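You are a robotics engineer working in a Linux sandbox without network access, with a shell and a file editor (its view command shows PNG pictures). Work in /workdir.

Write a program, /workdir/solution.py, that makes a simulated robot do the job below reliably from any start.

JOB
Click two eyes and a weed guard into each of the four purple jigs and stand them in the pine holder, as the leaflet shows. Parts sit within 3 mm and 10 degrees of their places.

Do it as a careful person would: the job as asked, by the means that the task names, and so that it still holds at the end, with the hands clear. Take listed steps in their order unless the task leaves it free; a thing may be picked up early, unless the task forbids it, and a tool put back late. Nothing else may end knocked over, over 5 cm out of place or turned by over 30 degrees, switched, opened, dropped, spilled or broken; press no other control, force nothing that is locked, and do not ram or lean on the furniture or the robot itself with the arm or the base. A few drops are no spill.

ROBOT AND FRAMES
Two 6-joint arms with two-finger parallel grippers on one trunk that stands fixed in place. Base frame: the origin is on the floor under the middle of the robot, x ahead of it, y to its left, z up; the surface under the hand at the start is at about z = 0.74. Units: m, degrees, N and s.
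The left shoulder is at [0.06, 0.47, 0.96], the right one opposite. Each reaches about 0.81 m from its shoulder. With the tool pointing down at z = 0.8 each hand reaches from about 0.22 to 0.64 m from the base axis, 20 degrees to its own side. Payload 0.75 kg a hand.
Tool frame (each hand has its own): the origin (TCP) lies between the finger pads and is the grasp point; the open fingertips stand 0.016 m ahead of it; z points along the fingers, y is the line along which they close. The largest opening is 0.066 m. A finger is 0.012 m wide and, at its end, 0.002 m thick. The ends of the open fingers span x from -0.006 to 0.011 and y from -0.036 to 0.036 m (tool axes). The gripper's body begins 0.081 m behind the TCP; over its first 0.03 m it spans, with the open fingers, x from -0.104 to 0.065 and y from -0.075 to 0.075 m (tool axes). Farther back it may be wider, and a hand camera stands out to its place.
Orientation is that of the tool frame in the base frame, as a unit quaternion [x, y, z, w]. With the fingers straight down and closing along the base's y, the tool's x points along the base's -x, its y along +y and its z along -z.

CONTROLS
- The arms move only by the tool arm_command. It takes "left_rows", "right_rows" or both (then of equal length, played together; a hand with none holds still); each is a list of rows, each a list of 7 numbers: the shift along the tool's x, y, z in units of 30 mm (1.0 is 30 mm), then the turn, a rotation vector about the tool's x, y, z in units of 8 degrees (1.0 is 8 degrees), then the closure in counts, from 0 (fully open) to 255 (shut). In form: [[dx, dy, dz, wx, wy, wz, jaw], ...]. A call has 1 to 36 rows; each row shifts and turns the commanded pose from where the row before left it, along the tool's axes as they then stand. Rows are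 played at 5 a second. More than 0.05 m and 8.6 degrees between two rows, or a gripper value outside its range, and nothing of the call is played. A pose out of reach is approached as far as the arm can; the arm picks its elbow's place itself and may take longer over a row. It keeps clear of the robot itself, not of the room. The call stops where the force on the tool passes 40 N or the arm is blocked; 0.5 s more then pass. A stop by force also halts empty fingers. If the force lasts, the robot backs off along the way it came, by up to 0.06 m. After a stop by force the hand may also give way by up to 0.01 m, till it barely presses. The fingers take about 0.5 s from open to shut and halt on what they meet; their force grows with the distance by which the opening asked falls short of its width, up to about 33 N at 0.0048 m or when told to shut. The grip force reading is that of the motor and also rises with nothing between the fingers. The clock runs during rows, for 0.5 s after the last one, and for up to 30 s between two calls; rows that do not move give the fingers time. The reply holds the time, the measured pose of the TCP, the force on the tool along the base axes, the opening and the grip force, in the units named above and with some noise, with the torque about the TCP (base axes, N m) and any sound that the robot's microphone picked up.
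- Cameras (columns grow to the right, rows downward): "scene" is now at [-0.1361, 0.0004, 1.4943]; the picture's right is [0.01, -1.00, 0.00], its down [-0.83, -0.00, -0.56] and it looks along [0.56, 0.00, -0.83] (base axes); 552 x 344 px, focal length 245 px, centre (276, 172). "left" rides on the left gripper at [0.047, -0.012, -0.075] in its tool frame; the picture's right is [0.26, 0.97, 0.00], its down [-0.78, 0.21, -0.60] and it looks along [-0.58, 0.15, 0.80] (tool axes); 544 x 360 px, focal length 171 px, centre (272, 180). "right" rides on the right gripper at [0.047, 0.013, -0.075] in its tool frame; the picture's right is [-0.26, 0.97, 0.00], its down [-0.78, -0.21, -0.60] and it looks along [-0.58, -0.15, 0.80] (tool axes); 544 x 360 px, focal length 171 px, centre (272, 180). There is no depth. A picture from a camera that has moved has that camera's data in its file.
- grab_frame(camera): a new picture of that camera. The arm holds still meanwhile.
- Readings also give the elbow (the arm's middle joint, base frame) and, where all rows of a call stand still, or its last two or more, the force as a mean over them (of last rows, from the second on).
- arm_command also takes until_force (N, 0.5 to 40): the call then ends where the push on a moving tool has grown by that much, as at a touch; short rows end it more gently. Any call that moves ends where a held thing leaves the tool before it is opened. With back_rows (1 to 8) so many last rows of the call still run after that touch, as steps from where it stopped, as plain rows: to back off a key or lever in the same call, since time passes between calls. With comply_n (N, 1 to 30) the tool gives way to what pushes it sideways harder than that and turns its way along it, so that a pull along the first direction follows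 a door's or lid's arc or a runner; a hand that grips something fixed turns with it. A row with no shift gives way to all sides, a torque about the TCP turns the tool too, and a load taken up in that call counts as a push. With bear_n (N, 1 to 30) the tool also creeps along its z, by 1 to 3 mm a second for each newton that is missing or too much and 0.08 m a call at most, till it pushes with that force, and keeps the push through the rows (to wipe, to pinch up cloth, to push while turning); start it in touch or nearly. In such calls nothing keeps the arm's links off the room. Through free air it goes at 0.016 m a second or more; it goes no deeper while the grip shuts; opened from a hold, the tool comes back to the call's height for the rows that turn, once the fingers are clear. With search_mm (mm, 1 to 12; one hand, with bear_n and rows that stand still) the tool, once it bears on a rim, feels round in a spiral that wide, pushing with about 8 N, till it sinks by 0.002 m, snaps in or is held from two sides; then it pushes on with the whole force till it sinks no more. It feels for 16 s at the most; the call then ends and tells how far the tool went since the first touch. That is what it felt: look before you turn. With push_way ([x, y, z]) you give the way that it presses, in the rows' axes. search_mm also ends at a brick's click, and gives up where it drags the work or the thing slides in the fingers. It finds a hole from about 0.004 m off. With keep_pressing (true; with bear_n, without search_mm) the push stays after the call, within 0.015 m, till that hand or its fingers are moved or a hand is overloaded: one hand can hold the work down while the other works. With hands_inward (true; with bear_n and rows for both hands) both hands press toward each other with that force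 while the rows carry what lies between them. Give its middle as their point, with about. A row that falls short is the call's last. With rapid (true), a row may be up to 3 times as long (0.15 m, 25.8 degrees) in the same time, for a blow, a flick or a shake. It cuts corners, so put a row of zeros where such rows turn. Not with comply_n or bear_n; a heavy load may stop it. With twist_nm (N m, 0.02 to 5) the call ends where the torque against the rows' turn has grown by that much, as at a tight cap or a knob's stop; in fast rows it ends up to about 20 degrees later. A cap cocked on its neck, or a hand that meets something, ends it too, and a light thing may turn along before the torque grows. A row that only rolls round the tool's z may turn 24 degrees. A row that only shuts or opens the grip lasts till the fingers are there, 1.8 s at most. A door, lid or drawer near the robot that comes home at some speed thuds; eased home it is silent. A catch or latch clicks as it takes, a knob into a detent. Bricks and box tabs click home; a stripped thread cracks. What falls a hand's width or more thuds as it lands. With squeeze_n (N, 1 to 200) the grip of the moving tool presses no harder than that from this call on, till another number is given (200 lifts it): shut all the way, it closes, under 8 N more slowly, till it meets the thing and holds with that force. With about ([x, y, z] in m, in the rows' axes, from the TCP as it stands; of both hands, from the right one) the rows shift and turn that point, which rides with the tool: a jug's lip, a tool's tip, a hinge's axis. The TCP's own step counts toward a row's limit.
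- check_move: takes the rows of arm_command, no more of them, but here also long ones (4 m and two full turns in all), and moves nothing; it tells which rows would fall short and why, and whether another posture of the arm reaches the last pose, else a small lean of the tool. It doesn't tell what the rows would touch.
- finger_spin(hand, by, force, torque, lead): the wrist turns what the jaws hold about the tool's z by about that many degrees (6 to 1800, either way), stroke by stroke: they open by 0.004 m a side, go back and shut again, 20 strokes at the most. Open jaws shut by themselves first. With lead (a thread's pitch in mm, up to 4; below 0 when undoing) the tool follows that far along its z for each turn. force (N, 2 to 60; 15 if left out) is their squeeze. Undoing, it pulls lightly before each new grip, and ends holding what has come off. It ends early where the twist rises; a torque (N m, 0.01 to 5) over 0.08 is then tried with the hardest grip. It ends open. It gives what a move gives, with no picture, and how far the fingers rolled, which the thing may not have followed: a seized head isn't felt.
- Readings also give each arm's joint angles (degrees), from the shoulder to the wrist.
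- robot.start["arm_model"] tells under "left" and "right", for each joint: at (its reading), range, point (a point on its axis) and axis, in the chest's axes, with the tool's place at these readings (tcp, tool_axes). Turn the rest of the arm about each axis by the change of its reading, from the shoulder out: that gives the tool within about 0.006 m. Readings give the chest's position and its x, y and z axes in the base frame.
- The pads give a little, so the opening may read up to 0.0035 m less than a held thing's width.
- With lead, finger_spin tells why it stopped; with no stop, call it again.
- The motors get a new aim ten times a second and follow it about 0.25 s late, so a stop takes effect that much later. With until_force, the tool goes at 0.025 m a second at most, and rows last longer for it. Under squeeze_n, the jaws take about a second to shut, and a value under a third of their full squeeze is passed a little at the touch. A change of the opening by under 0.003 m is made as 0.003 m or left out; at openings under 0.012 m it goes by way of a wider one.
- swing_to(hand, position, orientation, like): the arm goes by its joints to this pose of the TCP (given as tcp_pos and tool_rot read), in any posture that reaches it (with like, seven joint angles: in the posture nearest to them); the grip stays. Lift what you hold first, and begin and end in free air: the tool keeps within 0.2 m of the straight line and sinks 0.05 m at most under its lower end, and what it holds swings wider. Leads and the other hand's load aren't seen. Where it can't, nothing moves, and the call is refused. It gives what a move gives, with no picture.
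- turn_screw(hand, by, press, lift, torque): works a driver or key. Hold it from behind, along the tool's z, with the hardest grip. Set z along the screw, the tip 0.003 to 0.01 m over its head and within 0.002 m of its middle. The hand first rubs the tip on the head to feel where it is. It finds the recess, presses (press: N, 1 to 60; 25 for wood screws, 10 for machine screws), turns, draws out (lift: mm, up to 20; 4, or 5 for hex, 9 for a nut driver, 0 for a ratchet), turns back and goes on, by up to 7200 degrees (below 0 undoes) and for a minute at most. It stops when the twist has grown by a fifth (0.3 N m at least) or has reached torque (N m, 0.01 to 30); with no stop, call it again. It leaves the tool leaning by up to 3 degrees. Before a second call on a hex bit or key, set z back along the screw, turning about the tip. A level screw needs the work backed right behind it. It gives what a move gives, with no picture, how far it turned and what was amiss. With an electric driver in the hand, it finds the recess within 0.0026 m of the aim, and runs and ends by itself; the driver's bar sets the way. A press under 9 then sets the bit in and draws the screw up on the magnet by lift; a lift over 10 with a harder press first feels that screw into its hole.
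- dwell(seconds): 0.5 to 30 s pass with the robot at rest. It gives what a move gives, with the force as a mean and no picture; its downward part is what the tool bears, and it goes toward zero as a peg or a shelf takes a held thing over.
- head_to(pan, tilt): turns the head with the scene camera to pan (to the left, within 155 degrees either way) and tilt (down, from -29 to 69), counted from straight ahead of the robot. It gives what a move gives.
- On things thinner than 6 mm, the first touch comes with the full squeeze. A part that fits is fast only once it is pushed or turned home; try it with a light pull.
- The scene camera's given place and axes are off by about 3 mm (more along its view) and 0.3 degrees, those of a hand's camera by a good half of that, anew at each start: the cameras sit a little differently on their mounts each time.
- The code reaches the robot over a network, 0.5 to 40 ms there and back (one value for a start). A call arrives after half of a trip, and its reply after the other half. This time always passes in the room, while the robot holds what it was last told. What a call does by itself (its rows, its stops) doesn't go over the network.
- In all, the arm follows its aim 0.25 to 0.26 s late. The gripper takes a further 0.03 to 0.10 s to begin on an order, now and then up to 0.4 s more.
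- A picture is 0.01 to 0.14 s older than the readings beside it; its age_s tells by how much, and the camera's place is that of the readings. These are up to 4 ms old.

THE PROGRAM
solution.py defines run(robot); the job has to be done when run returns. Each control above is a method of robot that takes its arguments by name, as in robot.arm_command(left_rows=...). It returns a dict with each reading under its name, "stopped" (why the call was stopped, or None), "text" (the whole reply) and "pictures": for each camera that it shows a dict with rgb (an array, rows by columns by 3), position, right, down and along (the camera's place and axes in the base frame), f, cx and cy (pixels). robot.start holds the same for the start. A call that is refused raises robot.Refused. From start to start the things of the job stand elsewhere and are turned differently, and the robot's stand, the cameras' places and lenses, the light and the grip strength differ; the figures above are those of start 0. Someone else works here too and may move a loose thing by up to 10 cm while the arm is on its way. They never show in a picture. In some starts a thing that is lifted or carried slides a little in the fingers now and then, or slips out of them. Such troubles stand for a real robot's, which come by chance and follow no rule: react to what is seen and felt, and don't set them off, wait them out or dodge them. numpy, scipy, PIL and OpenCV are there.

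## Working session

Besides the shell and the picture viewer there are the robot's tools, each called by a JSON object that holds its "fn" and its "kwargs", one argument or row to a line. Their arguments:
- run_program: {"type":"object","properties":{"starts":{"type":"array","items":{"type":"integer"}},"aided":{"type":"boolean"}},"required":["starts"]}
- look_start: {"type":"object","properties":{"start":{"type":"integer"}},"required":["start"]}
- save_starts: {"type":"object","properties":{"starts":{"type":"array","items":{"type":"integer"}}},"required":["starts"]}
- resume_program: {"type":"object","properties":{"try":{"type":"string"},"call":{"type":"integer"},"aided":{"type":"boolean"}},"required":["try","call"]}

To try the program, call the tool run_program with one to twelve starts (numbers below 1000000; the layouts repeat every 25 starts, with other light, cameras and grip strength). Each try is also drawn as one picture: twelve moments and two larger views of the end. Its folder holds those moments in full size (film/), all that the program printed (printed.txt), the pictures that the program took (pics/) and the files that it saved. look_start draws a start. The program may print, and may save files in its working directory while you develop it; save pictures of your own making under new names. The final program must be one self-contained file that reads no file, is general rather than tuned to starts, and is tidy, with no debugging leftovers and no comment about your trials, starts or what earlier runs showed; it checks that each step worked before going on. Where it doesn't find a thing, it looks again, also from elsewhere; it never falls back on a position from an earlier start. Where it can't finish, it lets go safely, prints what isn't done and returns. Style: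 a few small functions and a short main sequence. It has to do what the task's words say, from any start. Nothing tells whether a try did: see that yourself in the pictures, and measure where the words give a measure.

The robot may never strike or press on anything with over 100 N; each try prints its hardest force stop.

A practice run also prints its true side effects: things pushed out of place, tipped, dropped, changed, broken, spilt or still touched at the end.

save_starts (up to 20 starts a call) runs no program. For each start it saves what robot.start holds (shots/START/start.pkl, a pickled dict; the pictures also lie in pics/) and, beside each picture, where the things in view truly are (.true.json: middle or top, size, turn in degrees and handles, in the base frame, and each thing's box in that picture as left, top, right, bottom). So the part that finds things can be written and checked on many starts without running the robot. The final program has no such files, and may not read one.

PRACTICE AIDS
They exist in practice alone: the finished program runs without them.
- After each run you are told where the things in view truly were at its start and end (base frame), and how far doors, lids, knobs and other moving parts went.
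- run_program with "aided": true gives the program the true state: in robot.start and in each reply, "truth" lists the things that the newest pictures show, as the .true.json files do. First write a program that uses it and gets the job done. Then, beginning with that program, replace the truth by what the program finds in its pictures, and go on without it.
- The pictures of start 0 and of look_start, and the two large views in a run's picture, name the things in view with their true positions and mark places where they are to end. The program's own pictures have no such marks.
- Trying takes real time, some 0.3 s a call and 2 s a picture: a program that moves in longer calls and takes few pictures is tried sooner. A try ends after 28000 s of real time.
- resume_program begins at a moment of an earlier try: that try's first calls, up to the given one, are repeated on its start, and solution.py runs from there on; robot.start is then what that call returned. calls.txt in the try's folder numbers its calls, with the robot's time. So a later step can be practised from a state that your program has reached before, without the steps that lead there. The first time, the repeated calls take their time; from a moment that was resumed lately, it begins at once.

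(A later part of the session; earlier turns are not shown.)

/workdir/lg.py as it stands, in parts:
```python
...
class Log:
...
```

```bash
cd /workdir; cat src/c_shapes.py src/d_vis.py src/e_survey.py
```

```text
# ---------------------------------------------------------------- shapes

# A part is the convex hull of a cloud. Its role: a "solid" is followed by its outline and hides
# what lies behind it, a "mark" is only followed, a "screen" only hides, a "wire" is a thin line.
Part = namedtuple("Part", "cloud tint role")


def lathe(profile, count=28):
    a = np.linspace(0, 2 * np.pi, count, endpoint=False)
    return np.vstack([np.c_[r * np.cos(a), r * np.sin(a), np.full(count, z)]
                      for r, z in profile]) * MM


def slab(x0, x1, y0, y1, heights):
    corners = np.array([[x0, y0], [x1, y0], [x1, y1], [x0, y1]])
    rim = np.linspace(corners, np.roll(corners, -1, 0), 24).reshape(-1, 2)
    return np.vstack([np.insert(rim, 2, z, 1) for z in heights]) * MM


def placed(T, parts, role=None):
    return [Part(apply(T, p.cloud), p.tint, role or p.role) for p in parts
            if role is None or p.role in ("solid", "screen")]


FINGER = np.array([[13.7, 12.8, -10], [8.7, 0.3, 16.2], [-1.3, -0.1, 15.3], [-10.3, 2.4, -10]])
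PAD_X, FINGERTIP = 3.7, 15.8


def fingers(opening):
    near, tip_near, tip_far, far = FINGER
    heel = tip_far + 2.6 * (far - tip_far)
    blade = [tip_near, tip_far, tip_near + 2.6 * (near - tip_near), heel, heel + [0, 50, 0]]
    root = [[17, 6, -30], [17, 40, -30], [20, 40, -60], [-15, 40, -90], [-20, 4, -90], heel]
    return [Part((np.array(cloud) + [0, opening / 2, 0]) * [1, side, 1] * MM, "dark", "screen")
            for cloud in (blade, root) for side in (-1, 1)]


# Eyes and guards have their origin at the root of the stem, which points down their z axis.
STEM = 6
EYE = [Part(lathe([(6.25, 0), (6.4, 3.1), (3.03, 4.86)]), "gold", "solid"),
       Part(lathe([(3.03, 4.86), (1.8, 5.3)]), "hole", "mark")]
GUARD = [Part(lathe([(3.04, 0), (3.04, 2.2)], 16), "dark", "solid"),
         Part(lathe([(2.35, 2.2), (3.15, 48)], 12), "dark", "solid")]
GUARD_STEM = [Part(lathe([(1.85, 0), (1.85, 1 - STEM), (1.15, -STEM)], 12), "dark", "solid")]

# A jig has its origin between the eyes, x toward the hook and z up when it stands.
SEATS = {"left eye": shift(y=9.4) @ facing(Y, -X),
         "right eye": shift(y=-9.4) @ facing(-Y, -X),
         "guard": shift(13.6, 0, 10.1) @ spin(Y, 50)}
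EYES = ("left eye", "right eye")
JIG_BALLS = np.array([[-6, 0, 0, 15], [8, 0, 0, 15], [28, 0, -3, 6], [42, 0, -3, 4],
                      [56, 0, -3, 4], [70, 0, -3, 4], [81, 0, 2, 4], [86, 0, 11, 4],
                      [81, 0, 20, 4], [70, 0, 25, 4], [59, 0, 25, 4]])
GUARD_BALLS = np.array([[0, 0, z, 5] for z in (8, 20, 32, 44)])
DONE_BALLS = np.vstack([JIG_BALLS, balls(SEATS["guard"], GUARD_BALLS) / MM])


def bare_jig():
    t = np.linspace(0, 2 * np.pi, 48, endpoint=False)[:, None]
    y = np.linspace(-9.4, 9.4, 11) + 0 * t
    c, s = np.sqrt(1 - (y / 12.71) ** 2) * [np.cos(t), np.sin(t)]
    head = np.stack([0.69 + 18.07 * c, y, np.maximum(12.28 * s * (1 + 0.09 * c) - 0.84, -10.98)], -1)
    axis = shift(z=-2.91) @ spin(Y, 90)
    bend = np.linspace(0, np.pi, 20)
    hook = np.c_[np.r_[np.linspace(38, 69, 13), 71.9 + 13.95 * np.sin(bend), 69, 66.5, 64],
                 np.zeros(36),
                 np.r_[np.full(13, -2.91), 11.04 - 13.95 * np.cos(bend), 25, 25, 25]]
    return [Part(head.reshape(-1, 3) * MM, "purple", "solid"),
            Part(apply(axis, lathe([(3.32, 14), (3.32, 27.45)], 16)), "purple", "solid"),
            Part(apply(axis, lathe([(3.59, 27.45), (1.73, 35.71)], 16)), "purple", "solid"),
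            Part(hook * MM, "dark", "wire"),
            Part(apply(shift(-12.39, 0, 10.97) @ spin(X, 90), lathe([(2.82, 0)], 14)), "dark", "wire")]


def jig_shape(fitted):
    parts = bare_jig()
    for name, seat in SEATS.items():
        socket = [Part(lathe([(2.5, -1.3) if name == "guard" else (2.07, 0)], 20), "hole", "mark")]
        parts += placed(seat, socket if name not in fitted else GUARD if name == "guard" else EYE)
    return parts


def shape_of(name, fitted):
    return jig_shape(fitted) if name == "jig" else EYE if name == "eye" else GUARD + GUARD_STEM


# The parts board has its origin amid the eyes, at the height of the rails' tops.
BOARD_HEIGHT = 0.764
SPOTS = {"eye": [shift(x, y) for y in (60, 20, -20, -60) for x in (-27.5, 27.5)],
         "guard": [shift(97.5, y) for y in (66, 22, -22, -66)]}


def board_shape(stock):
    parts = [Part(slab(-72.5, 147.5, -99.7, 99.7, (-24, -12.4)), "wood", "mark")]
    for name, shape in (("eye", EYE), ("guard", GUARD)):
        for k, spot in enumerate(SPOTS[name]):
            parts += placed(spot, shape if k in stock[name] else [Part(lathe([(2.3, 0)], 12), "hole", "mark")])
    return parts


# The holder has its origin in the middle of its top. BERTHS are the poses of jigs standing in it.
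HOLDER_HEIGHT = 0.764
POCKETS = (-105, -35, 35, 105)
BERTHS = [shift(x, -27.9, 7) @ spin(Z, 90) for x in POCKETS]


def holder_shape():
    parts = [Part(slab(-145, 145, -57.5, 57.5, (-24, 0)), "wood", "mark")]
    for x in POCKETS:
        rim = np.vstack([slab(x - 11, x + 11, -42.7, -11.7, [0]),
                         slab(x - 9, x + 9, -44.7, -9.7, [0])])
        parts.append(Part(rim, "hole", "mark"))
        pin = [Part(lathe([(1.93, 0), (1.93, 5.7), (1, 7.7)], 12), "hole", "solid")]
        parts += placed(shift(x - 4.6, 26), pin) + placed(shift(x + 4.6, 26), pin)
    return parts


HOLDER = holder_shape()


# ---------------------------------------------------------------- vision

Edges = namedtuple("Edges", "points pixels normals tints")
Sighting = namedtuple("Sighting", "pose score")


def sample(image, uv):
    uv = np.asarray(uv, np.float32)
    return cv2.remap(image, uv[..., 0], uv[..., 1], cv2.INTER_CUBIC, borderMode=cv2.BORDER_REPLICATE)


def camera_pose(picture):
    return pose(picture["position"]) @ facing(np.array(picture["along"]), np.array(picture["right"]))


def outward(sides):
    return unit(sides[:, ::-1] * [1, -1])


class View:
    """A picture, with the camera's pose in the frame in which things are to be found."""

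    def __init__(self, picture, mount, screens=()):
        self.mount, self.focal = mount, picture["f"]
        self.centre = np.array([picture["cx"], picture["cy"]]) - 0.5
        self.rgb = cv2.GaussianBlur(picture["rgb"].astype(np.float32), (0, 0), 0.6)
        self.size = np.array(self.rgb.shape[1::-1])
        r, g, b = np.moveaxis(self.rgb, 2, 0)
        self.tints = {"dark": -(r + g + b) / 3, "hole": -r, "gold": g - 1.5 * b,
                      "purple": b + 0.3 * r - 1.4 * g, "wood": r - 1.1 * b}
        self.screens = [self.silhouette(part) for part in screens]

    def rays(self, points):
        return (points - self.mount[:3, 3]) @ self.mount[:3, :3]

    def project(self, rays):
        return rays[..., :2] / np.maximum(rays[..., 2:], 0.004) * self.focal + self.centre

    def pixels(self, points):
        return self.project(self.rays(points))

    def inside(self, uv, margin=3):
        return ((uv > margin) & (uv < self.size - 1 - margin)).all(-1)

    def silhouette(self, part):
        """A part's outline as corners and their pixels, a plane through it, and its tint."""
        rays = self.rays(part.cloud)
        uv = self.project(rays)
        order = cv2.convexHull(uv.astype(np.float32), returnPoints=False)[:, 0]
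        nearness = 1 / np.maximum(rays[:, 2], 0.004)
        plane = np.linalg.lstsq(np.insert(uv, 2, 1, 1), nearness, rcond=None)[0]
        return part.cloud[order], uv[order], plane, part.tint

    def outline(self, part):
        """Points about 2.5 pixels apart along a part's outline, and the outward normals."""
        if part.role == "wire":
            ends = part.cloud
            return (ends[1:] + ends[:-1]) / 2, outward(np.diff(self.pixels(ends), axis=0))
        cloud = part.cloud[self.inside(self.pixels(part.cloud), -400) & (self.rays(part.cloud)[:, 2] > 0.01)]
        if len(cloud) < 3:
            return np.zeros((0, 3)), np.zeros((0, 2))
        corners, uv = self.silhouette(part._replace(cloud=cloud))[:2]
        sides = np.roll(uv, -1, 0) - uv
        ends = np.r_[0, np.cumsum(norm(sides, axis=1))]
        count = int(np.clip(ends[-1] / 2.5, 8, 140))
        index = np.interp((np.arange(count) + 0.5) / count * ends[-1], ends, np.arange(len(ends)))
        k = np.minimum(index.astype(int), len(uv) - 1)
        points = corners[k] + (index - k)[:, None] * (np.roll(corners, -1, 0) - corners)[k]
        return points, outward(sides[k])

    def edges(self, parts, T, hiding=True):
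        """The points of the parts' outlines that this view should show with the thing at T."""
        parts = placed(T, parts)
        found = [(k, *self.outline(part)) for k, part in enumerate(parts) if part.role != "screen"]
        owner = np.concatenate([np.full(len(points), k) for k, points, _ in found])
        points, normals = (np.vstack([f[i] for f in found]) for i in (1, 2))
        tints = np.array([part.tint for part in parts])[owner]
        uv, nearness = self.pixels(points), 1 / np.maximum(self.rays(points)[:, 2], 0.004)
        shown = self.inside(uv)
        screens = [(k, self.silhouette(part)) for k, part in enumerate(parts)
                   if part.role in ("solid", "screen")]
        for k, (_, polygon, plane, tint) in screens + [(-1, s) for s in self.screens if hiding]:
            out = outward(np.roll(polygon, -1, 0) - polygon)
            beside = (np.array([uv, uv + 2 * normals]) @ out.T - (polygon * out).sum(1)).max(-1)
            behind = (beside[0] < 2.2) & (nearness < uv @ plane[:2] + plane[2])
            shown &= (owner == k) | ~np.where(tints == tint, beside.min(0) < 0.3, behind)
        wires = np.array([part.role == "wire" for part in parts])[owner]
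        return Edges(points[shown], uv[shown], normals[shown], np.where(wires, "wire", tints)[shown])

    def measure(self, edges, reach):
        """How far along its normal each edge shows in the picture, and how strongly."""
        t = np.arange(-reach - 2, reach + 2.01, 0.25)
        response = np.zeros((len(edges.points), len(t) - 16))
        for tint in set(edges.tints):
            mine = edges.tints == tint
            across = edges.pixels[mine, None] + edges.normals[mine, None] * t[:, None]
            p = sample(self.tints["dark" if tint == "wire" else tint], across)
            response[mine] = (p[:, 8:-8] - np.maximum(p[:, :-16], p[:, 16:]) if tint == "wire"
                              else p[:, 4:-12] - p[:, 12:-4])
        peak = response.argmax(1)
        k = np.clip(peak, 1, response.shape[1] - 2)
        a, b, c = (response[np.arange(len(k)), k + i] for i in (-1, 0, 1))
        return t[k + 8] + 0.25 * np.clip((a - c) / (2 * (a - 2 * b + c) - 1e-9), -1, 1), b * (k == peak)

    def slopes(self, edges):
        """How far each edge moves along its normal when its point moves along x, y and z."""
        moved = self.pixels(edges.points + 1e-5 * np.eye(3)[:, None]) - edges.pixels
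        return (moved * edges.normals).sum(-1).T / 1e-5

    def score(self, parts, T):
        """The share of the outline that shows where it should."""
        edges = self.edges(parts, T)
        offset, strength = self.measure(edges, 2)
        return np.sum((np.abs(offset) < 0.9) & (strength > 8)) / (len(offset) + 5)

    def track(self, parts, T, mm, degrees, reaches=(5, 4, 3, 2, 2), prior=None):
        """Fit a pose to the edges near T; it is known beforehand to about mm and degrees."""
        prior = T if prior is None else prior
        trust = np.diag(np.r_[np.ones(3) * mm * MM, np.ones(3) * rad(degrees)] ** -2.0)
        for reach in reaches:
            edges = self.edges(parts, T)
            offset, strength = self.measure(edges, reach)
            G = self.slopes(edges)
            J, d = np.hstack([G, np.cross(edges.points - T[:3, 3], G)]), np.zeros(6)
            for width in np.array([0.75, 0.5, 0.25]) * reach:
                w = 6 * np.clip(strength / 6 - 1, 0, 1) / (1 + ((offset - J @ d) / width) ** 2) ** 2
                d = solve(J.T @ (J * w[:, None]) + trust, J.T @ (w * offset) + trust @ gap(T, prior))
            T = step(T, d)
        return Sighting(T, self.score(parts, T))

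    def regain(self, parts, T, pivot):
        """Look more widely for a thing that may have turned about a point."""
        turns = [pose(pivot) @ spin(axis, degrees) @ pose(-pivot)
                 for axis in (X, Y, Z) for degrees in (-22, -10, 10, 22)]
        return max((self.track(parts, guess, 3, 6, (10, 8, 6, 4, 3, 2, 2)) for guess in [T, *(turns @ T)]),
                   key=lambda seen: seen.score)

    def search(self, parts, guesses, degrees=14):
        """Find a thing from guesses that may be off by so many degrees as the camera sees it."""
        grid = rad(np.arange(-degrees, degrees + 0.1, 0.7))
        tilts = Rotation.from_rotvec([[a, b, 0] for a in grid for b in grid]).as_matrix()
        free = np.ones(self.rgb.shape[:2], np.float32)
        for screen in self.screens:
            cv2.fillConvexPoly(free, screen[1].astype(np.int32), 0)
        free = cv2.erode(np.pad(free[1:-1, 1:-1], 1), np.ones((7, 7)))
        falls = {name: -np.stack(np.gradient(cv2.GaussianBlur(image, (0, 0), 1.6))[::-1], -1)
                 * free[..., None] for name, image in self.tints.items()}
        found = []
        for guess in guesses:
            edges, votes = self.edges(parts, guess, hiding=False), np.zeros(len(tilts))
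            for tint in set(edges.tints) - {"wire"}:
                mine = edges.tints == tint
                uv = self.project(self.rays(edges.points[mine]) @ tilts.transpose(0, 2, 1))
                fall = (sample(falls[tint], uv) * edges.normals[mine]).sum(-1)
                votes += np.clip(fall / 12, 0, 1).sum(1)
            best = votes.argmax()
            T = self.mount @ pose(axes=tilts[best]) @ inv(self.mount) @ guess
            found.append((votes[best] / (len(edges.points) + 5), T, guess))
        found.sort(key=lambda f: -f[0])
        return max((self.track(parts, T, 20, 6, (8, 6, 5, 4, 3, 2, 2), guess)
                    for _, T, guess in found[:6]), key=lambda seen: seen.score)


def calibrate(picture, tool, opening):
    """The hand camera's pose on the tool, refined by where it sees the fingers' edges."""
    view = View(picture, inv(tool) @ camera_pose(picture))
    stretches = np.linspace(-0.1, 0.92, 14), np.linspace(0.25, 0.75, 5), np.linspace(0.1, 1.6, 14)
    points, ways = [], []
    for side in (-1, 1):
        corners = (FINGER + [0, opening / 2, 0]) * [1, side, 1] * MM
        for a, b, t in zip(corners, corners[1:], stretches):
            points += list(a + t[:, None] * (b - a))
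            ways += [side * 1e-4 * unit(a - b)] * len(t)
    points = np.array(points)
    for reach in (9, 7, 5, 3, 2, 2):
        uv = view.pixels(points)
        edges = Edges(points, uv, outward(view.pixels(points + ways) - uv), np.full(len(uv), "dark"))
        offset, strength = view.measure(edges, reach)
        offset, J = offset + 0.2, -view.slopes(edges)
        w = 16 * (strength > 10) / (1 + (5 * offset / reach) ** 2)
        view.mount[:3, 3] += solve(J.T @ (J * w[:, None]) + np.eye(3) / 0.002 ** 2, J.T @ (w * offset))
    return view.mount


# ---------------------------------------------------------------- the table from above

CELL = 4
GRID = np.stack(np.meshgrid(np.arange(200, 850, CELL), np.arange(-650, 700, CELL), indexing="ij"), -1) * MM
# Plans are boxes (x0, x1, y0, y1) with a weight for finding pine there; later ones cover earlier.
HOLDER_PLAN = ([(-162, 162, -74, 74, -1), (-145, 145, -57, 57, 1)]
               + [(x - 11, x + 11, -44, -10, -3) for x in POCKETS])
BOARD_PLAN = [(-88, 163, -116, 116, -1), (-72, 147, -100, 100, 1), (-68, -52, -55, 55, -3)]


def top_view(view, height):
    """The colours over GRID at this height, as multiples of the table's grey."""
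    top = sample(view.rgb, view.pixels(np.insert(GRID, 2, height, -1))) + 1
    middle = top[(np.abs(GRID - [0.5, 0]) < [0.15, 0.45]).all(-1)]
    chroma = np.ptp(middle, axis=1) / middle.sum(1)
    return np.moveaxis(top / np.median(middle[chroma < np.percentile(chroma, 40)], 0), 2, 0)


def match_plan(view, plan, height):
    """Where on the table a pine thing with this plan lies."""
    r, g, b = top_view(view, height)
    pine = np.prod(np.clip([12 * (g - b) / (r + g + b), 10 * (g / r - 0.7), 4 * (r - 0.85)], 0, 1), 0)
    cells = np.stack(np.mgrid[-52:53, -52:53], -1) * CELL
    best = Sighting(None, -np.inf)
    for yaw in range(0, 360, 2):
        x, y = np.moveaxis(cells @ turn(Z, rad(yaw))[:2, :2], 2, 0)
        weights = np.zeros(x.shape, np.float32)
        for x0, x1, y0, y1, weight in plan:
            weights[(x > x0) & (x < x1) & (y > y0) & (y < y1)] = weight
        fit = cv2.filter2D(pine, -1, weights, borderType=cv2.BORDER_CONSTANT) / (weights > 0).sum()
        if fit.max() > best.score:
            place = GRID.reshape(-1, 2)[fit.argmax()]
            best = Sighting(pose([*place, height]) @ spin(Z, yaw), fit.max())
    return best


def purple_spots(view, height):
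    """The places of the jigs' heads."""
    r, g, b = top_view(view, height)
    purple = cv2.GaussianBlur(b + 0.3 * r - 1.3 * g, (0, 0), 1.5)
    peaks = (purple == cv2.dilate(purple, np.ones((9, 9)))) & (purple > max(0.15, 0.45 * purple.max()))
    return [np.r_[place, height] for place in GRID[peaks]]
```

```bash
cd /workdir; cat lg.py pp.py sm.py stray.py ed.py; cat /tmp/c.py; diff old/src2/g_skills.py src/g_skills.py | grep -n "push\|def fit" ; sed -n '/^def push/,/^# ---.*standing/p' old/src2/g_skills.py; ls runs | tail -30; nproc
```

```text
from dev import *
import os
class Log:
    def __init__(s,run=''):
        if run and os.path.isdir('/workdir/runs/'+run): run='/workdir/runs/'+run
        s.dir=sorted(glob.glob('/workdir/runs/*%s*'%run if 'start' in run else '/workdir/runs/%s*'%run))[-1] if not os.path.isdir(run) else run
        s.log,s.cl=pickle.load(open(s.dir+'/log.pkl','rb'))
        s.calls={e['n']:e for e in s.log if e['kind']=='call'}
        s.looks=[e for e in s.log if e['kind'] in('track','search')]
        fs=[f for f in sorted(glob.glob(s.dir+'/pics/*.png'),key=lambda f:int(os.path.basename(f).split('_')[0]))]
        g=[e for e in s.calls.values() if e['control']=='grab_frame']
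        s.files=dict(zip([e['n'] for e in g],fs[-len(g):])) if g else {}
    def rgb(s,n): return cv2.imread(s.files[n])[...,::-1]
    def parts(s,e): return [Part(s.cl[k].astype(float),t,r) for k,t,r in e['parts']]
    def view(s,e):
        v=View(dict(s.calls[e['n']]['pic'],rgb=s.rgb(e['n'])),e['mount']); v.screens=e['screens']; return v
    def ov(s,e,w=140,h=140,scale=2.5,full=False):
        v=s.view(e); return overlay(v,[(s.parts(e),e['T'])],None if full else around(v,e['T'],w,h),scale,'%d %s %.2f'%(e['n'],e['tag'][:16],e['score']),s.rgb(e['n']))
    def show(s,a=0,b=1e9,only=None):
        for e in s.log:
            if not a<=e['n']<=b: continue
            if e['kind']=='note': print(e['n'],e['tag'],e['text'])
            elif e['kind']=='call':
                if e['extra'] not in ([],['taken']): print(e['n'],e['extra'])
            elif only is None or e['fn'] in only:
                d=gap(e['T0'] if e['kind']=='track' else e['T0'][0],e['T']); print(e['n'],' ',e['hand'][0],e['fn'][:4],'%.2f'%e['score'],(d[:3]*1e3).round(1),np.degrees(d[3:]).round().astype(int),(e['T'][:3,3]*1e3).round(1))
np.set_printoptions(linewidth=220,suppress=True,precision=1)
from lg import *
for r in sys.argv[1:]:
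    l=Log(r); row=''; last=''
    for e in l.log:
        if e['kind']!='note': continue
        t=e['text']
        if t.startswith('push'):
            w=t.split()
            if not row: row='%s %4d %-6s %s '%(r[4:],e['n'],e['tag'][10:16],last)
            row+=' %.0f:%.1f/%.0f%s'%(float(w[1]),float(w[2]),float(w[3]),'*' if 'snap' in t else '')
        elif t.startswith('probe'): row+=t[5:]
        else:
            if row: print(row); row=''
            if t.startswith('align'): last=t[6:].split(']')[0]+']'
    if row: print(row)
# compact per-step summary of a run
from lg import *
def summary(run,only=None):
    l=Log(run); seg=[]
    for e in l.log:
        if e['kind']=='note' and e['text']=='begin': seg.append(dict(tag=e['tag'],n=e['n'],al=0,notes=[],sc=[],push=[],ins=[]))
        elif not seg: continue
        elif e['kind']=='note':
            t=e['text']
            if t.startswith('align'): seg[-1]['al']+=1; seg[-1]['last']=t[6:]; seg[-1]['p']=0
            elif t.strip()=='probe': pass
            elif t.startswith('push'):
                w=t.split(); 
                if not seg[-1].get('p'): seg[-1]['push'].append('')
                seg[-1]['p']=1; seg[-1]['push'][-1]='d%.0f l%.1f f%.0f%s'%(float(w[1]),float(w[2]),float(w[3]),'*' if 'snap' in t else '')
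            else: seg[-1]['notes'].append(t[:90])
        elif e['kind']=='call':
            x=[y for y in e['extra'] if y!='taken' and 'snap' not in y]
            if x: seg[-1]['notes'].append('%d:%s'%(e['n'],x))
        elif e['fn']=='inspect': seg[-1]['ins'].append(e['score'])
        else: seg[-1]['sc'].append(e['score'])
    for s in seg:
        if only is None or only(s): print(s['n'],s['tag'],'al%d'%s['al'],'sc%.2f'%min(s['sc'] or [9]),'in%.2f'%min(s['ins'] or [9]),'|'.join(s['push']),' '.join(s['notes']))
    return l
if __name__=='__main__':
    for r in sys.argv[1:]: print(r); summary(r)
from lg import *
def things(e):
    t=e['r'].get('truth') or []
    return t['things'] if isinstance(t,dict) else t
if __name__=='__main__':
  for r in sys.argv[1:]:
    l=Log(r); first=None; seen=[]; board=None; out=[]
    for n,e in l.calls.items():
        if n>2200: break
        T=things(e)
        for t in T:
            if 'guard board' in t['name'] and board is None: board=pose(t['centre'])@spin(Z,t['yaw'])
        for t in T:
            c=np.array(t['centre'])
            if t['name'] in('stem eye','long weed guard') and (c[2]<.7615 or (t['name']=='stem eye' and .7655<c[2]<.7702)) and not any(norm(c-s)<.01 for s in seen):
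                seen.append(c); out.append('%d %s %s %s tilt%s'%(n,e['tag'],t['name'][-5:],c*1e3,t.get('tilt')))
    print(r,'|'.join(out[:6]))
def sub(f,a,b):
    f='/workdir/src/'+f if not f.startswith('/') else f
    s=open(f).read(); assert s.count(a)==1,(f,a,s.count(a)); open(f,'w').write(s.replace(a,b))
def fn(f,name,new):
    """replace a top-level def/class or method by name"""
    import re
    f='/workdir/src/'+f; s=open(f).read()
    m=re.search(r'^( *)(def|class) '+name+r'\b.*?(?=\n\n+(?:(?!\1 )[ ]*[^ \n])|\Z)',s,flags=re.M|re.S); assert m,name
    s=s[:m.start()]+new.strip('\n')+(s[m.end():] or '\n\n\n'); open(f,'w').write(s)
import sys; sys.path.insert(0,'/workdir')
from lg import *
# relative rotation (jig vs part) and lateral slip during each push, from the readings
for r in sys.argv[1:]:
    l=Log(r); rows=[]; cur=None
    for e in l.log:
        if e['n']>2200: break
        if e['kind']=='note' and e['text'].startswith('push'):
            w=e['text'].split(); rd=l.calls[e['n']]['r']
            if 'left_tcp_pos' not in rd: continue
            L,R=rpose(rd,'left'),rpose(rd,'right')
            if cur is None: cur=dict(n=e['n'],tag=e['tag'][10:15],L=L,R=R,d0=float(w[1])+3,f0=np.array(rd['right_ft_force']),fl0=np.array(rd['left_ft_force'])); rows.append(cur)
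            d=gap(inv(cur['R'])@cur['L'],inv(R)@L)
            cur.update(over=float(w[1])-cur['d0'],left=float(w[2]),f=float(w[3]),snap='snap' in e['text'],rot=np.degrees(d[3:]),df=R[:3,:3].T@(np.array(rd['right_ft_force'])-cur['f0']),dfl=R[:3,:3].T@(np.array(rd['left_ft_force'])-cur['fl0']),mvL=gap(cur['L'],L),mvR=gap(cur['R'],R))
        elif e['kind']=='note' and e['text'].startswith('align'): cur=None
    for c in rows:
        if c['over']>5: print(r[9:],c['n'],c['tag'],'*' if c['snap'] else 'NO','ov%2.0f'%c['over'],'rot',c['rot'],'fR',c['df'].round().astype(int),'fL',c['dfl'].round().astype(int),'mv %.0f'%(norm(c['mvL'][:3])*1e3))
244:>     The hand with the jig gives way and turns under the push, so the part is turned along with it.
def push(rig, arm, seat, height, target, goal):
    """Push a part along its stem from this height over its seat; True once it has clicked."""
    holder = rig.other(arm)
    start = arm.tool
    way = -(start @ arm.load.pose)[:3, 2]

    def apart():
        return (holder.measured @ holder.load.pose @ seat - arm.measured @ arm.load.pose)[:3, 3] @ way / MM

    first, rig.heard = apart(), ""
    for depth in height + np.r_[-3:13:3, 16:60:4]:
        arm.move(pose(way * depth * MM) @ start, pace=2, pressing=True)
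        left = height + apart() - first
        force = norm(rig.readings[arm.name + "_ft_force"])
        note("push", depth, left, force, rig.heard)
        note("probe", *probe(target, goal, depth - height, left))
        if "snap" in rig.heard or force > 34 or (depth > height + 2 and left > (3.2 if arm.load.name == "guard" else 1.5)):
            break
    clicked = "snap" in rig.heard
    arm.move(pose(way * (height - left + 1 if clicked else -2) * MM) @ start, pace=4, pressing=clicked)
    holder.observe(0.02)
    return clicked


def fit(rig, arm, place):
    """Click the part in this hand into the jig in the other hand."""
    jig, seat = rig.other(arm).load, SEATS[place]
    if place == "guard":
        seat = seat @ spin(Z, -155 * np.sign(inv(jig.pose)[1, 3]))
    camera = (inv(arm.load.pose) @ arm.mount)[:3, 3]
    across = inv(facing(Z, camera))
    target = meet(rig, arm, seat @ across @ inv(arm.load.pose))
    for height in (40, 20):
        target.align(seat @ shift(z=height) @ across, height / 10)
    for x, y in ((0, 0), (1.3, 0), (-1.3, 0), (0, 0), (2.6, 0), (-2.6, 0), (0, 1.5), (0, -1.5)):
        target.align(seat @ shift(x, y, STEM + 3) @ across, 0.7)
        if push(rig, arm, seat, target.error(seat @ across)[2] / MM, target, seat @ across):
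            jig.fitted.add(place)
            return let_go(arm, arm.load.grip)
    raise Trouble(f"the {place} does not click in")


# ---------------------------------------------------------------- standing a jig in the holder
021_start0
022_start0
023_start0
024_start2
025_start2
026_start2
026_start21
026_start4
027_start25
027_start26
027_start28
027_start29
027_start31
027_start32
027_start35
027_start38
027_start46
027_start47
028_start47
028_start53
028_start55
028_start56
028_start57
028_start58
028_start60
028_start63
028_start65
028_start66
028_start71
028_start72
2
```

```bash
cd /workdir; python pp.py 028_start71 028_start55 028_start72 | cut -c1-260; python - <<'E'
from lg import *
for r in ['55','71','72','56','60','47','57','58','53','63','65','66']:
    l=Log('028_start'+r)
    print(r,[(n,e['tag'][:9],[x for x in e['extra'] if x.startswith('heard') and 'snap' not in x]) for n,e in l.calls.items() if any(x.startswith('heard') and ('snap' not in x or 'pop' in x) for x in e['extra'])])
E
```

```text
start71   48 left e [-0.5 -0.  -0.1]  6:3.5/13 9:1.2/15 12:-0.1/14 0.88 [ 1.8 -0.7  0.1] 15:-3.0/16 18:-3.4/17 21:-3.7/18 25:-3.7/20 29:-3.6/21 33:-4.1/24 37:-5.0/26*
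start71  162 right  [ 0.1 -0.5  0.5]  7:3.2/14 10:1.7/14 13:-1.1/16 0.76 [ 1.1  0.3 -0.9] 16:-1.4/18 19:-1.3/19 22:-2.6/20*
start71  221 guard  [-0.8 -0.7 -0.2]  6:2.4/8 9:0.8/5 12:-0.3/8 0.70 [ 0.4  0.6 -0.3] 15:-0.7/15 18:-0.7/11 21:-0.7/11 25:-0.8/12 29:-1.1/15 33:-1.8/12*
start71  366 left e [0.4 0.2 0.4]  6:2.6/14 9:0.9/15 12:-2.0/11 0.79 [ 1.1 -0.8 -3.5] 15:-1.9/17 18:-2.1/17 21:-2.1/18 25:-2.8/17*
start71  464 right  [0.4 0.1 0.2]  6:3.4/14 9:0.5/13 12:0.6/15 0.90 [1.2 0.3 0.2] 15:0.3/17 18:0.6/18 21:0.1/16 25:-0.0/21 29:-1.0/25*
start71  514 guard  [ 0.1 -0.3 -0.2]  6:6.7/14 9:6.9/16 12:6.7/15
start71  520 guard  [-0.4 -0.2  0.3]  6:5.6/15 9:5.7/16 12:5.8/17
start71  540 guard  [-0.1  0.6 -1.5]  5:2.9/13 8:1.4/7 11:1.4/15 0.67 [-0.2  0.3 -0.1] 14:1.4/18 17:1.3/15 20:1.1/9 24:0.5/16*
start71  668 left e [ 0.3 -0.4 -0.4]  6:2.4/3 9:-0.4/13 12:-2.3/16 0.79 [ 1.4 -1.1 -3. ] 15:-2.3/16 18:-2.1/16 21:-2.0/19 25:-2.1/20 29:-2.1/20 33:-2.3/23 37:-2.3/23 41:-2.3/27 45:-8.3/22*
start71  760 right  [ 0.5  0.4 -0.3]  6:3.6/14 9:0.5/12 12:-2.3/15 0.84 [ 1.3  0.1 -1.8] 15:-2.8/8 18:-2.9/17 21:-2.9/17 25:-3.2/19 29:-2.8/21 33:-2.9/22 37:-3.8/22*
start71  817 guard  [ 0.1  0.4 -0.7]  5:3.2/7 8:0.2/9 11:0.3/8 0.70 [ 0.9  0.6 -1.3] 14:0.3/13 17:0.2/14 20:0.3/14 24:-0.0/14 28:0.1/11 32:0.1/12 36:-0.1/18 40:-1.1/16*
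start71  953 left e [-0.1  0.3 -0.1]  6:2.1/8 9:1.8/15 12:1.8/16 0.79 [2.5 0.9 1.9] 15:1.7/16 18:1.8/18 21:1.3/20 25:1.6/23 29:1.7/23 33:1.8/25 37:1.8/27 41:1.9/29 45:1.6/29 49:1.1/32 53:0.7/34 57:0.8/35 61:0.5/37
start71  983 left e [ 0.3 -0.   0.2]  6:3.5/13 9:2.0/16 12:2.0/16 0.88 [2.7 0.1 2.6] 15:2.0/17 18:1.9/20 21:1.9/20 25:1.8/21 29:1.8/24 33:1.9/25 37:2.1/24 41:1.7/29 45:1.8/30 49:1.9/32 53:1.5/34 57:1.8/39
start71 1005 left e [ 0.6 -0.1 -0. ]  6:3.7/14 9:0.3/15 12:-2.7/14 0.86 [ 0.4 -1.2 -1.4] 15:-3.4/13 18:-3.8/16 21:-4.1/19 25:-4.1/18 29:-3.7/20 33:-4.4/25 37:-4.4/25*
start71 1151 right  [-0.1  0.6 -0. ]  6:3.3/16 9:1.8/12 12:-1.1/16 0.79 [ 1.5 -0.2 -4.2] 15:-1.0/16 18:-1.6/18 21:-1.6/18 25:-2.4/19*
start71 1213 guard  [0.5 0.3 0.2]  6:3.5/6 9:0.2/7 12:-0.2/10 0.67 [ 0.8  0.2 -1.1] 15:-0.7/10 18:-0.3/13 21:-0.2/9 25:-1.1/10*
start55   53 left e [-0.3  0.4 -0.8]  5:2.9/15 8:1.3/15 11:-1.7/15 0.80 [ 0.6 -0.7 -1.9] 14:-2.2/17 17:-2.1/19 20:-2.1/20 24:-2.6/21 28:-2.1/22 32:-3.4/25*
start55  218 right  [ 0.   0.5 -0.4]  6:3.8/14 9:0.7/13 12:-1.0/14 0.82 [ 1.6  0.2 -2.5] 15:-1.7/17 18:-2.2/17 21:-2.2/18 25:-2.1/20 29:-2.7/20 33:-2.5/23 37:-2.4/24 41:-2.6/28 45:-2.4/27 49:-2.0/30 53:-2.9/33 57:-5.8/33 61:-5.9/37
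start55  251 right  [0.6 0.1 0.3]  6:3.1/14 9:2.1/12 12:-1.0/15 0.88 [1.  0.  0.1] 15:-1.0/15 18:-0.9/17 21:-0.9/19 25:-1.1/22 29:-1.2/23 33:-1.4/24 37:-1.4/26 41:-1.2/29 45:-1.0/31 49:-0.8/32 53:-0.9/33 57:-0.5/36
start55  314 right  [ 0.2 -0.1  0.5]  7:4.2/16 10:1.5/15 13:1.0/18 0.86 [0.1 0.1 0.9] 16:1.4/18 19:1.3/19 22:1.2/21 26:1.1/23 30:1.1/23 34:0.7/25*
start55  388 guard  [-0.5 -0.5 -1. ]  5:4.3/21 8:4.2/20 11:2.3/19 0.70 [1.3 0.7 0.5] 14:-0.1/11 17:-0.1/5 20:0.1/9 24:-1.5/17*
start55  526 left e [0.4 0.1 0.2]  6:3.4/16 9:0.4/17 12:-1.9/16 0.82 [ 1.  -0.7 -1.8] 15:-2.4/19 18:-3.1/19 21:-2.9/15 25:-3.5/21*
start55  626 right  [ 0.6 -0.  -0.7]  5:2.5/14 8:-0.3/15 11:-2.5/15 0.79 [ 1.4  0.1 -3.2] 14:-2.7/15 17:-2.7/17 20:-2.8/18 24:-3.5/19*
start55  721 guard  [-0.4  0.7  0.9]  7:5.3/14 10:5.3/7 13:4.9/7
start55  741 guard  [-0.3 -0.  -0.3]  6:4.5/6 9:4.4/7 12:4.6/7
start55  751 guard  [-0.1 -0.1  0.6]  7:5.0/8 10:5.2/7 13:4.3/8
start55  760 guard  [-0.   0.4 -0.5]  6:4.5/7 9:4.4/7 12:4.4/8
start55  782 guard  [-1.3 -0.6 -2.5]  4:4.8/9 7:4.6/8 10:4.7/9
start55  795 guard  [0.3 0.2 0.8]  7:3.2/4 10:0.1/5 13:-0.1/6 0.67 [ 0.9  1.3 -0.2] 16:-0.4/9 19:-0.3/7 22:-0.5/17 26:-0.7/17 30:-1.3/15 34:-1.2/11 38:-1.2/12 42:-1.2/15 46:-0.9/15 50:-0.9/17 54:-1.4/21*
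start55  948 left e [ 0.1 -0.2 -0.2]  6:2.3/11 9:1.2/12 12:-1.4/15 0.85 [ 0.5 -0.6 -0.9] 15:-1.8/15 18:-1.8/17 21:-1.9/15 25:-2.6/18*
start55 1054 right  [-0.2 -0.3  0.2]  6:3.6/14 9:1.8/14 12:-1.4/15 0.85 [ 0.6 -0.   0.5] 15:-1.4/15 18:-1.4/17 21:-1.5/18 25:-1.3/20 29:-2.4/23*
start55 1120 guard  [-0.  -0.2 -0.3]  6:3.1/5 9:1.0/6 12:0.0/7 0.75 [ 0.6  0.6 -0.3] 15:-0.3/12 18:-0.2/11 21:-0.5/10 25:-1.0/9*
start55 1275 left e [-0.2 -0.6 -0.8]  5:3.8/16 8:0.9/15 11:-1.2/16 0.89 [ 0.6 -1.2 -0.7] 14:-1.5/17 17:-2.1/19 20:-1.9/19 24:-1.7/18 28:-2.3/21 32:-1.9/23 36:-2.5/23*
start55 1446 right  [0.3 0.1 0.4]  6:3.0/12 9:0.5/17 12:-2.2/17 0.80 [ 1.1 -0.4 -2.6] 15:-2.3/11 18:-2.1/18 21:-2.1/16 25:-2.2/18 29:-2.3/21 33:-2.1/22 37:-2.3/24 41:-3.0/21*
start55 1505 guard  [-0.3 -0.1 -0.1]  6:6.9/8 9:6.5/7 12:6.9/11
start55 1516 guard  [ 0.2 -0.3 -0.1]  6:3.7/6 9:1.6/9 12:1.4/9 0.66 [ 3.6 -0.1 -0.1] 15:1.3/8 18:1.1/14 21:1.2/9 25:1.2/14 29:1.2/12 33:1.0/14 37:0.9/16 41:0.8/15 45:-0.1/15*
start72   59 left e [ 0.2 -0.6 -0.3]  6:4.2/14 9:1.0/14 12:-0.1/15 0.87 [ 1.7 -0.5  1. ] 15:-3.8/9 18:-3.9/17 21:-4.5/18 25:-5.0/20*
start72  164 right  [ 0.  -0.2  0.1]  6:3.2/13 9:1.4/13 12:-1.9/15 0.85 [ 1.2  0.  -0.5] 15:-1.7/14 18:-1.7/17 21:-1.9/19 25:-1.9/20 29:-2.2/22 33:-2.2/26 37:-3.2/27*
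start72  211 guard  [-0.3 -0.5  0.6]  7:4.8/6 10:4.8/6 13:4.9/7
start72  218 guard  [-0.1 -0.3 -0.1]  6:4.1/7 9:2.9/10 12:-0.3/10 0.65 [-0.   0.7  0.6] 15:-0.2/14 18:-0.7/12 21:-0.5/8 25:-0.6/17 29:-1.6/18*
start72  443 left e [-0.4  0.2 -0.9]  5:1.7/14 8:0.3/14 11:-2.9/15 0.76 [ 1.  -0.6 -3.1] 14:-2.9/11 17:-3.0/17 20:-3.4/18 24:-3.4/19 28:-4.5/23*
start72  552 right  [ 0.2 -0.  -0.5]  5:3.9/14 8:1.1/13 11:-1.9/14 0.81 [ 1.6 -0.3 -2.2] 14:-3.8/15 17:-3.5/15 20:-4.5/18*
start72  611 guard  [-1.4  0.6 -0.5]  5:3.6/6 8:3.5/5 11:3.8/11
start72  624 guard  [-0.2 -0.2 -0.1]  6:3.1/10 9:3.2/9 12:3.4/7
start72  642 guard  [-0.4  0.5  0.1]  6:3.6/7 9:3.8/7 12:3.6/7
start72  663 guard  [-1.  -0.6 -0.3]  6:3.2/5 9:3.1/10 12:2.5/12 15:2.9/8 18:2.9/13 21:2.8/18 25:2.7/18 29:2.3/19 33:1.9/15 37:1.6/17 41:1.0/18 45:0.3/20 49:0.3/19 53:-0.1/22 57:-0.4/24 61:-1.1/25 65:-1.0/23 69:-1.3/29 73:-2.3/28 77:-2.8/30
start72  699 guard  [0.  0.1 0.3]  6:5.3/6 9:5.4/9 12:5.4/9
start72  721 guard  [-0.5  0.6 -1.7]  4:4.9/6 7:5.0/7 10:5.0/9
start72  734 guard  [ 0.3 -0.2  0.3]  6:5.0/5 9:4.8/7 12:5.0/7
start72  752 guard  [-0.2  0.1 -0.4]  6:4.3/6 9:4.1/7 12:0.8/6 0.79 [0.7 0.2 1. ] 15:0.5/7 18:0.5/15 21:0.4/16 25:-0.2/9 29:-0.3/11 33:-0.4/16 37:-0.4/16 41:-0.4/19 45:-0.5/22 49:-1.1/18 53:-1.5/20 57:-1.7/21 61:-1.6/23 65:-2.0/23 69:-2.7/28 73:-2.6/26 77:-4.2
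start72  788 guard  [ 0.3 -0.1 -0.7]  5:4.4/8 8:4.7/8 11:4.5/8
start72  803 guard  [ 0.   0.2 -0.3]  6:4.6/5 9:4.5/7 12:4.5/8
start72  815 guard  [ 0.5 -0.4  0.1]  6:4.1/5 9:3.2/6 12:3.3/6
start72  849 guard  [0.3 0.  1.2]  7:4.7/18 10:4.0/21 13:0.3/21 0.64 [ 3.   0.9 -0.8] 16:0.2/9 19:0.3/9 22:-0.2/15 26:-0.1/11 30:-0.2/13 34:-0.3/11 38:-0.5/11 42:-1.2/17*
start72 1017 left e [-0.2 -2.5 -0. ]  6:3.9/12 9:3.9/14 12:3.8/16
start72 1038 left e [0.8 1.4 0.3]  6:3.2/12 9:3.5/15 12:3.2/16
start72 1050 left e [ 0.5 -0.1 -0.1]  6:4.8/15 9:1.2/15 12:1.2/15 0.68 [0.9 0.2 0.6] 15:0.6/16 18:-0.3/15*
start72 1163 right  [-0.6 -0.1  0.2]  6:2.4/12 9:0.1/12 12:-1.6/14 0.88 [ 1.3 -0.3 -1.7] 15:-2.0/14 18:-2.0/15 21:-2.1/18 25:-2.2/19 29:-3.1/19*
start72 1221 guard  [ 0.3 -0.2 -0.5]  5:4.8/7 8:4.9/8 11:4.6/8
start72 1239 guard  [0.1 0.3 0.5]  6:4.5/9 10:4.7/9 12:4.6/10
start72 1261 guard  [-0.6  1.1 -1.2]  5:3.3/12 8:0.7/11 11:-0.5/6 0.73 [ 0.9  0.6 -1.8] 14:-0.8/11 17:-1.1/12 20:-0.7/8 24:-0.8/12 28:-0.8/11 32:-1.2/15 36:-2.0/16*
start72 1456 left e [ 0.3  0.4 -0.1]  6:4.2/13 9:4.2/14 12:4.1/15
start72 1470 left e [ 0.5 -0.3  0.4]  6:4.7/13 9:4.4/12 12:4.4/15
start72 1476 left e [-0.2  0.5  0.4]  6:5.1/13 9:5.1/14 12:5.0/16
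start72 1494 left e [ 0.1 -0.3 -0.4]  6:4.0/14 9:4.1/15 12:4.4/16
start72 1503 left e [-0.4  0.3  0.2]  6:3.5/12 9:0.7/11 12:-0.7/13 0.83 [ 1.2 -0.7 -0.7] 15:-0.9/10 18:-1.0/16 21:-1.1/17 25:-2.0/19 29:-1.9/19 33:-2.4/22*
start72 1664 right  [ 0.1  0.5 -0.6]  5:2.0/10 8:1.9/14 11:-2.3/14 0.74 [ 1.9 -0.3 -3. ] 14:-2.7/15 17:-2.9/17 20:-3.7/19*
55 [(63, 'fit:right', ['heard: pop']), (64, 'fit:right', ['heard: thud']), (280, 'fit:right', ['heard: pop']), (1286, 'fit:right', ['heard: pop']), (1291, 'take_over', ['heard: thud'])]
71 [(681, 'fit:right', ['heard: pop']), (686, 'take_over', ['heard: thud']), (1016, 'fit:right', ['heard: pop']), (1017, 'fit:right', ['heard: thud'])]
72 [(452, 'fit:right', ['heard: pop']), (458, 'take_over', ['heard: thud']), (1056, 'fit:right', ['heard: pop']), (1057, 'fit:right', ['heard: thud']), (1699, 'fit:right', ['heard: thud, thud']), (1700, 'fit:right', ['heard: thud'])]
56 [(736, 'fit:right', ['heard: thud'])]
60 [(264, 'fit:right', ['heard: thud, thud']), (663, 'fit:right', ['heard: pop'])]
47 [(1775, 'fit:right', ['heard: pop']), (1776, 'fit:right', ['heard: thud'])]
57 [(663, 'fit:right', ['heard: pop'])]
58 []
53 []
63 []
65 []
66 []
```

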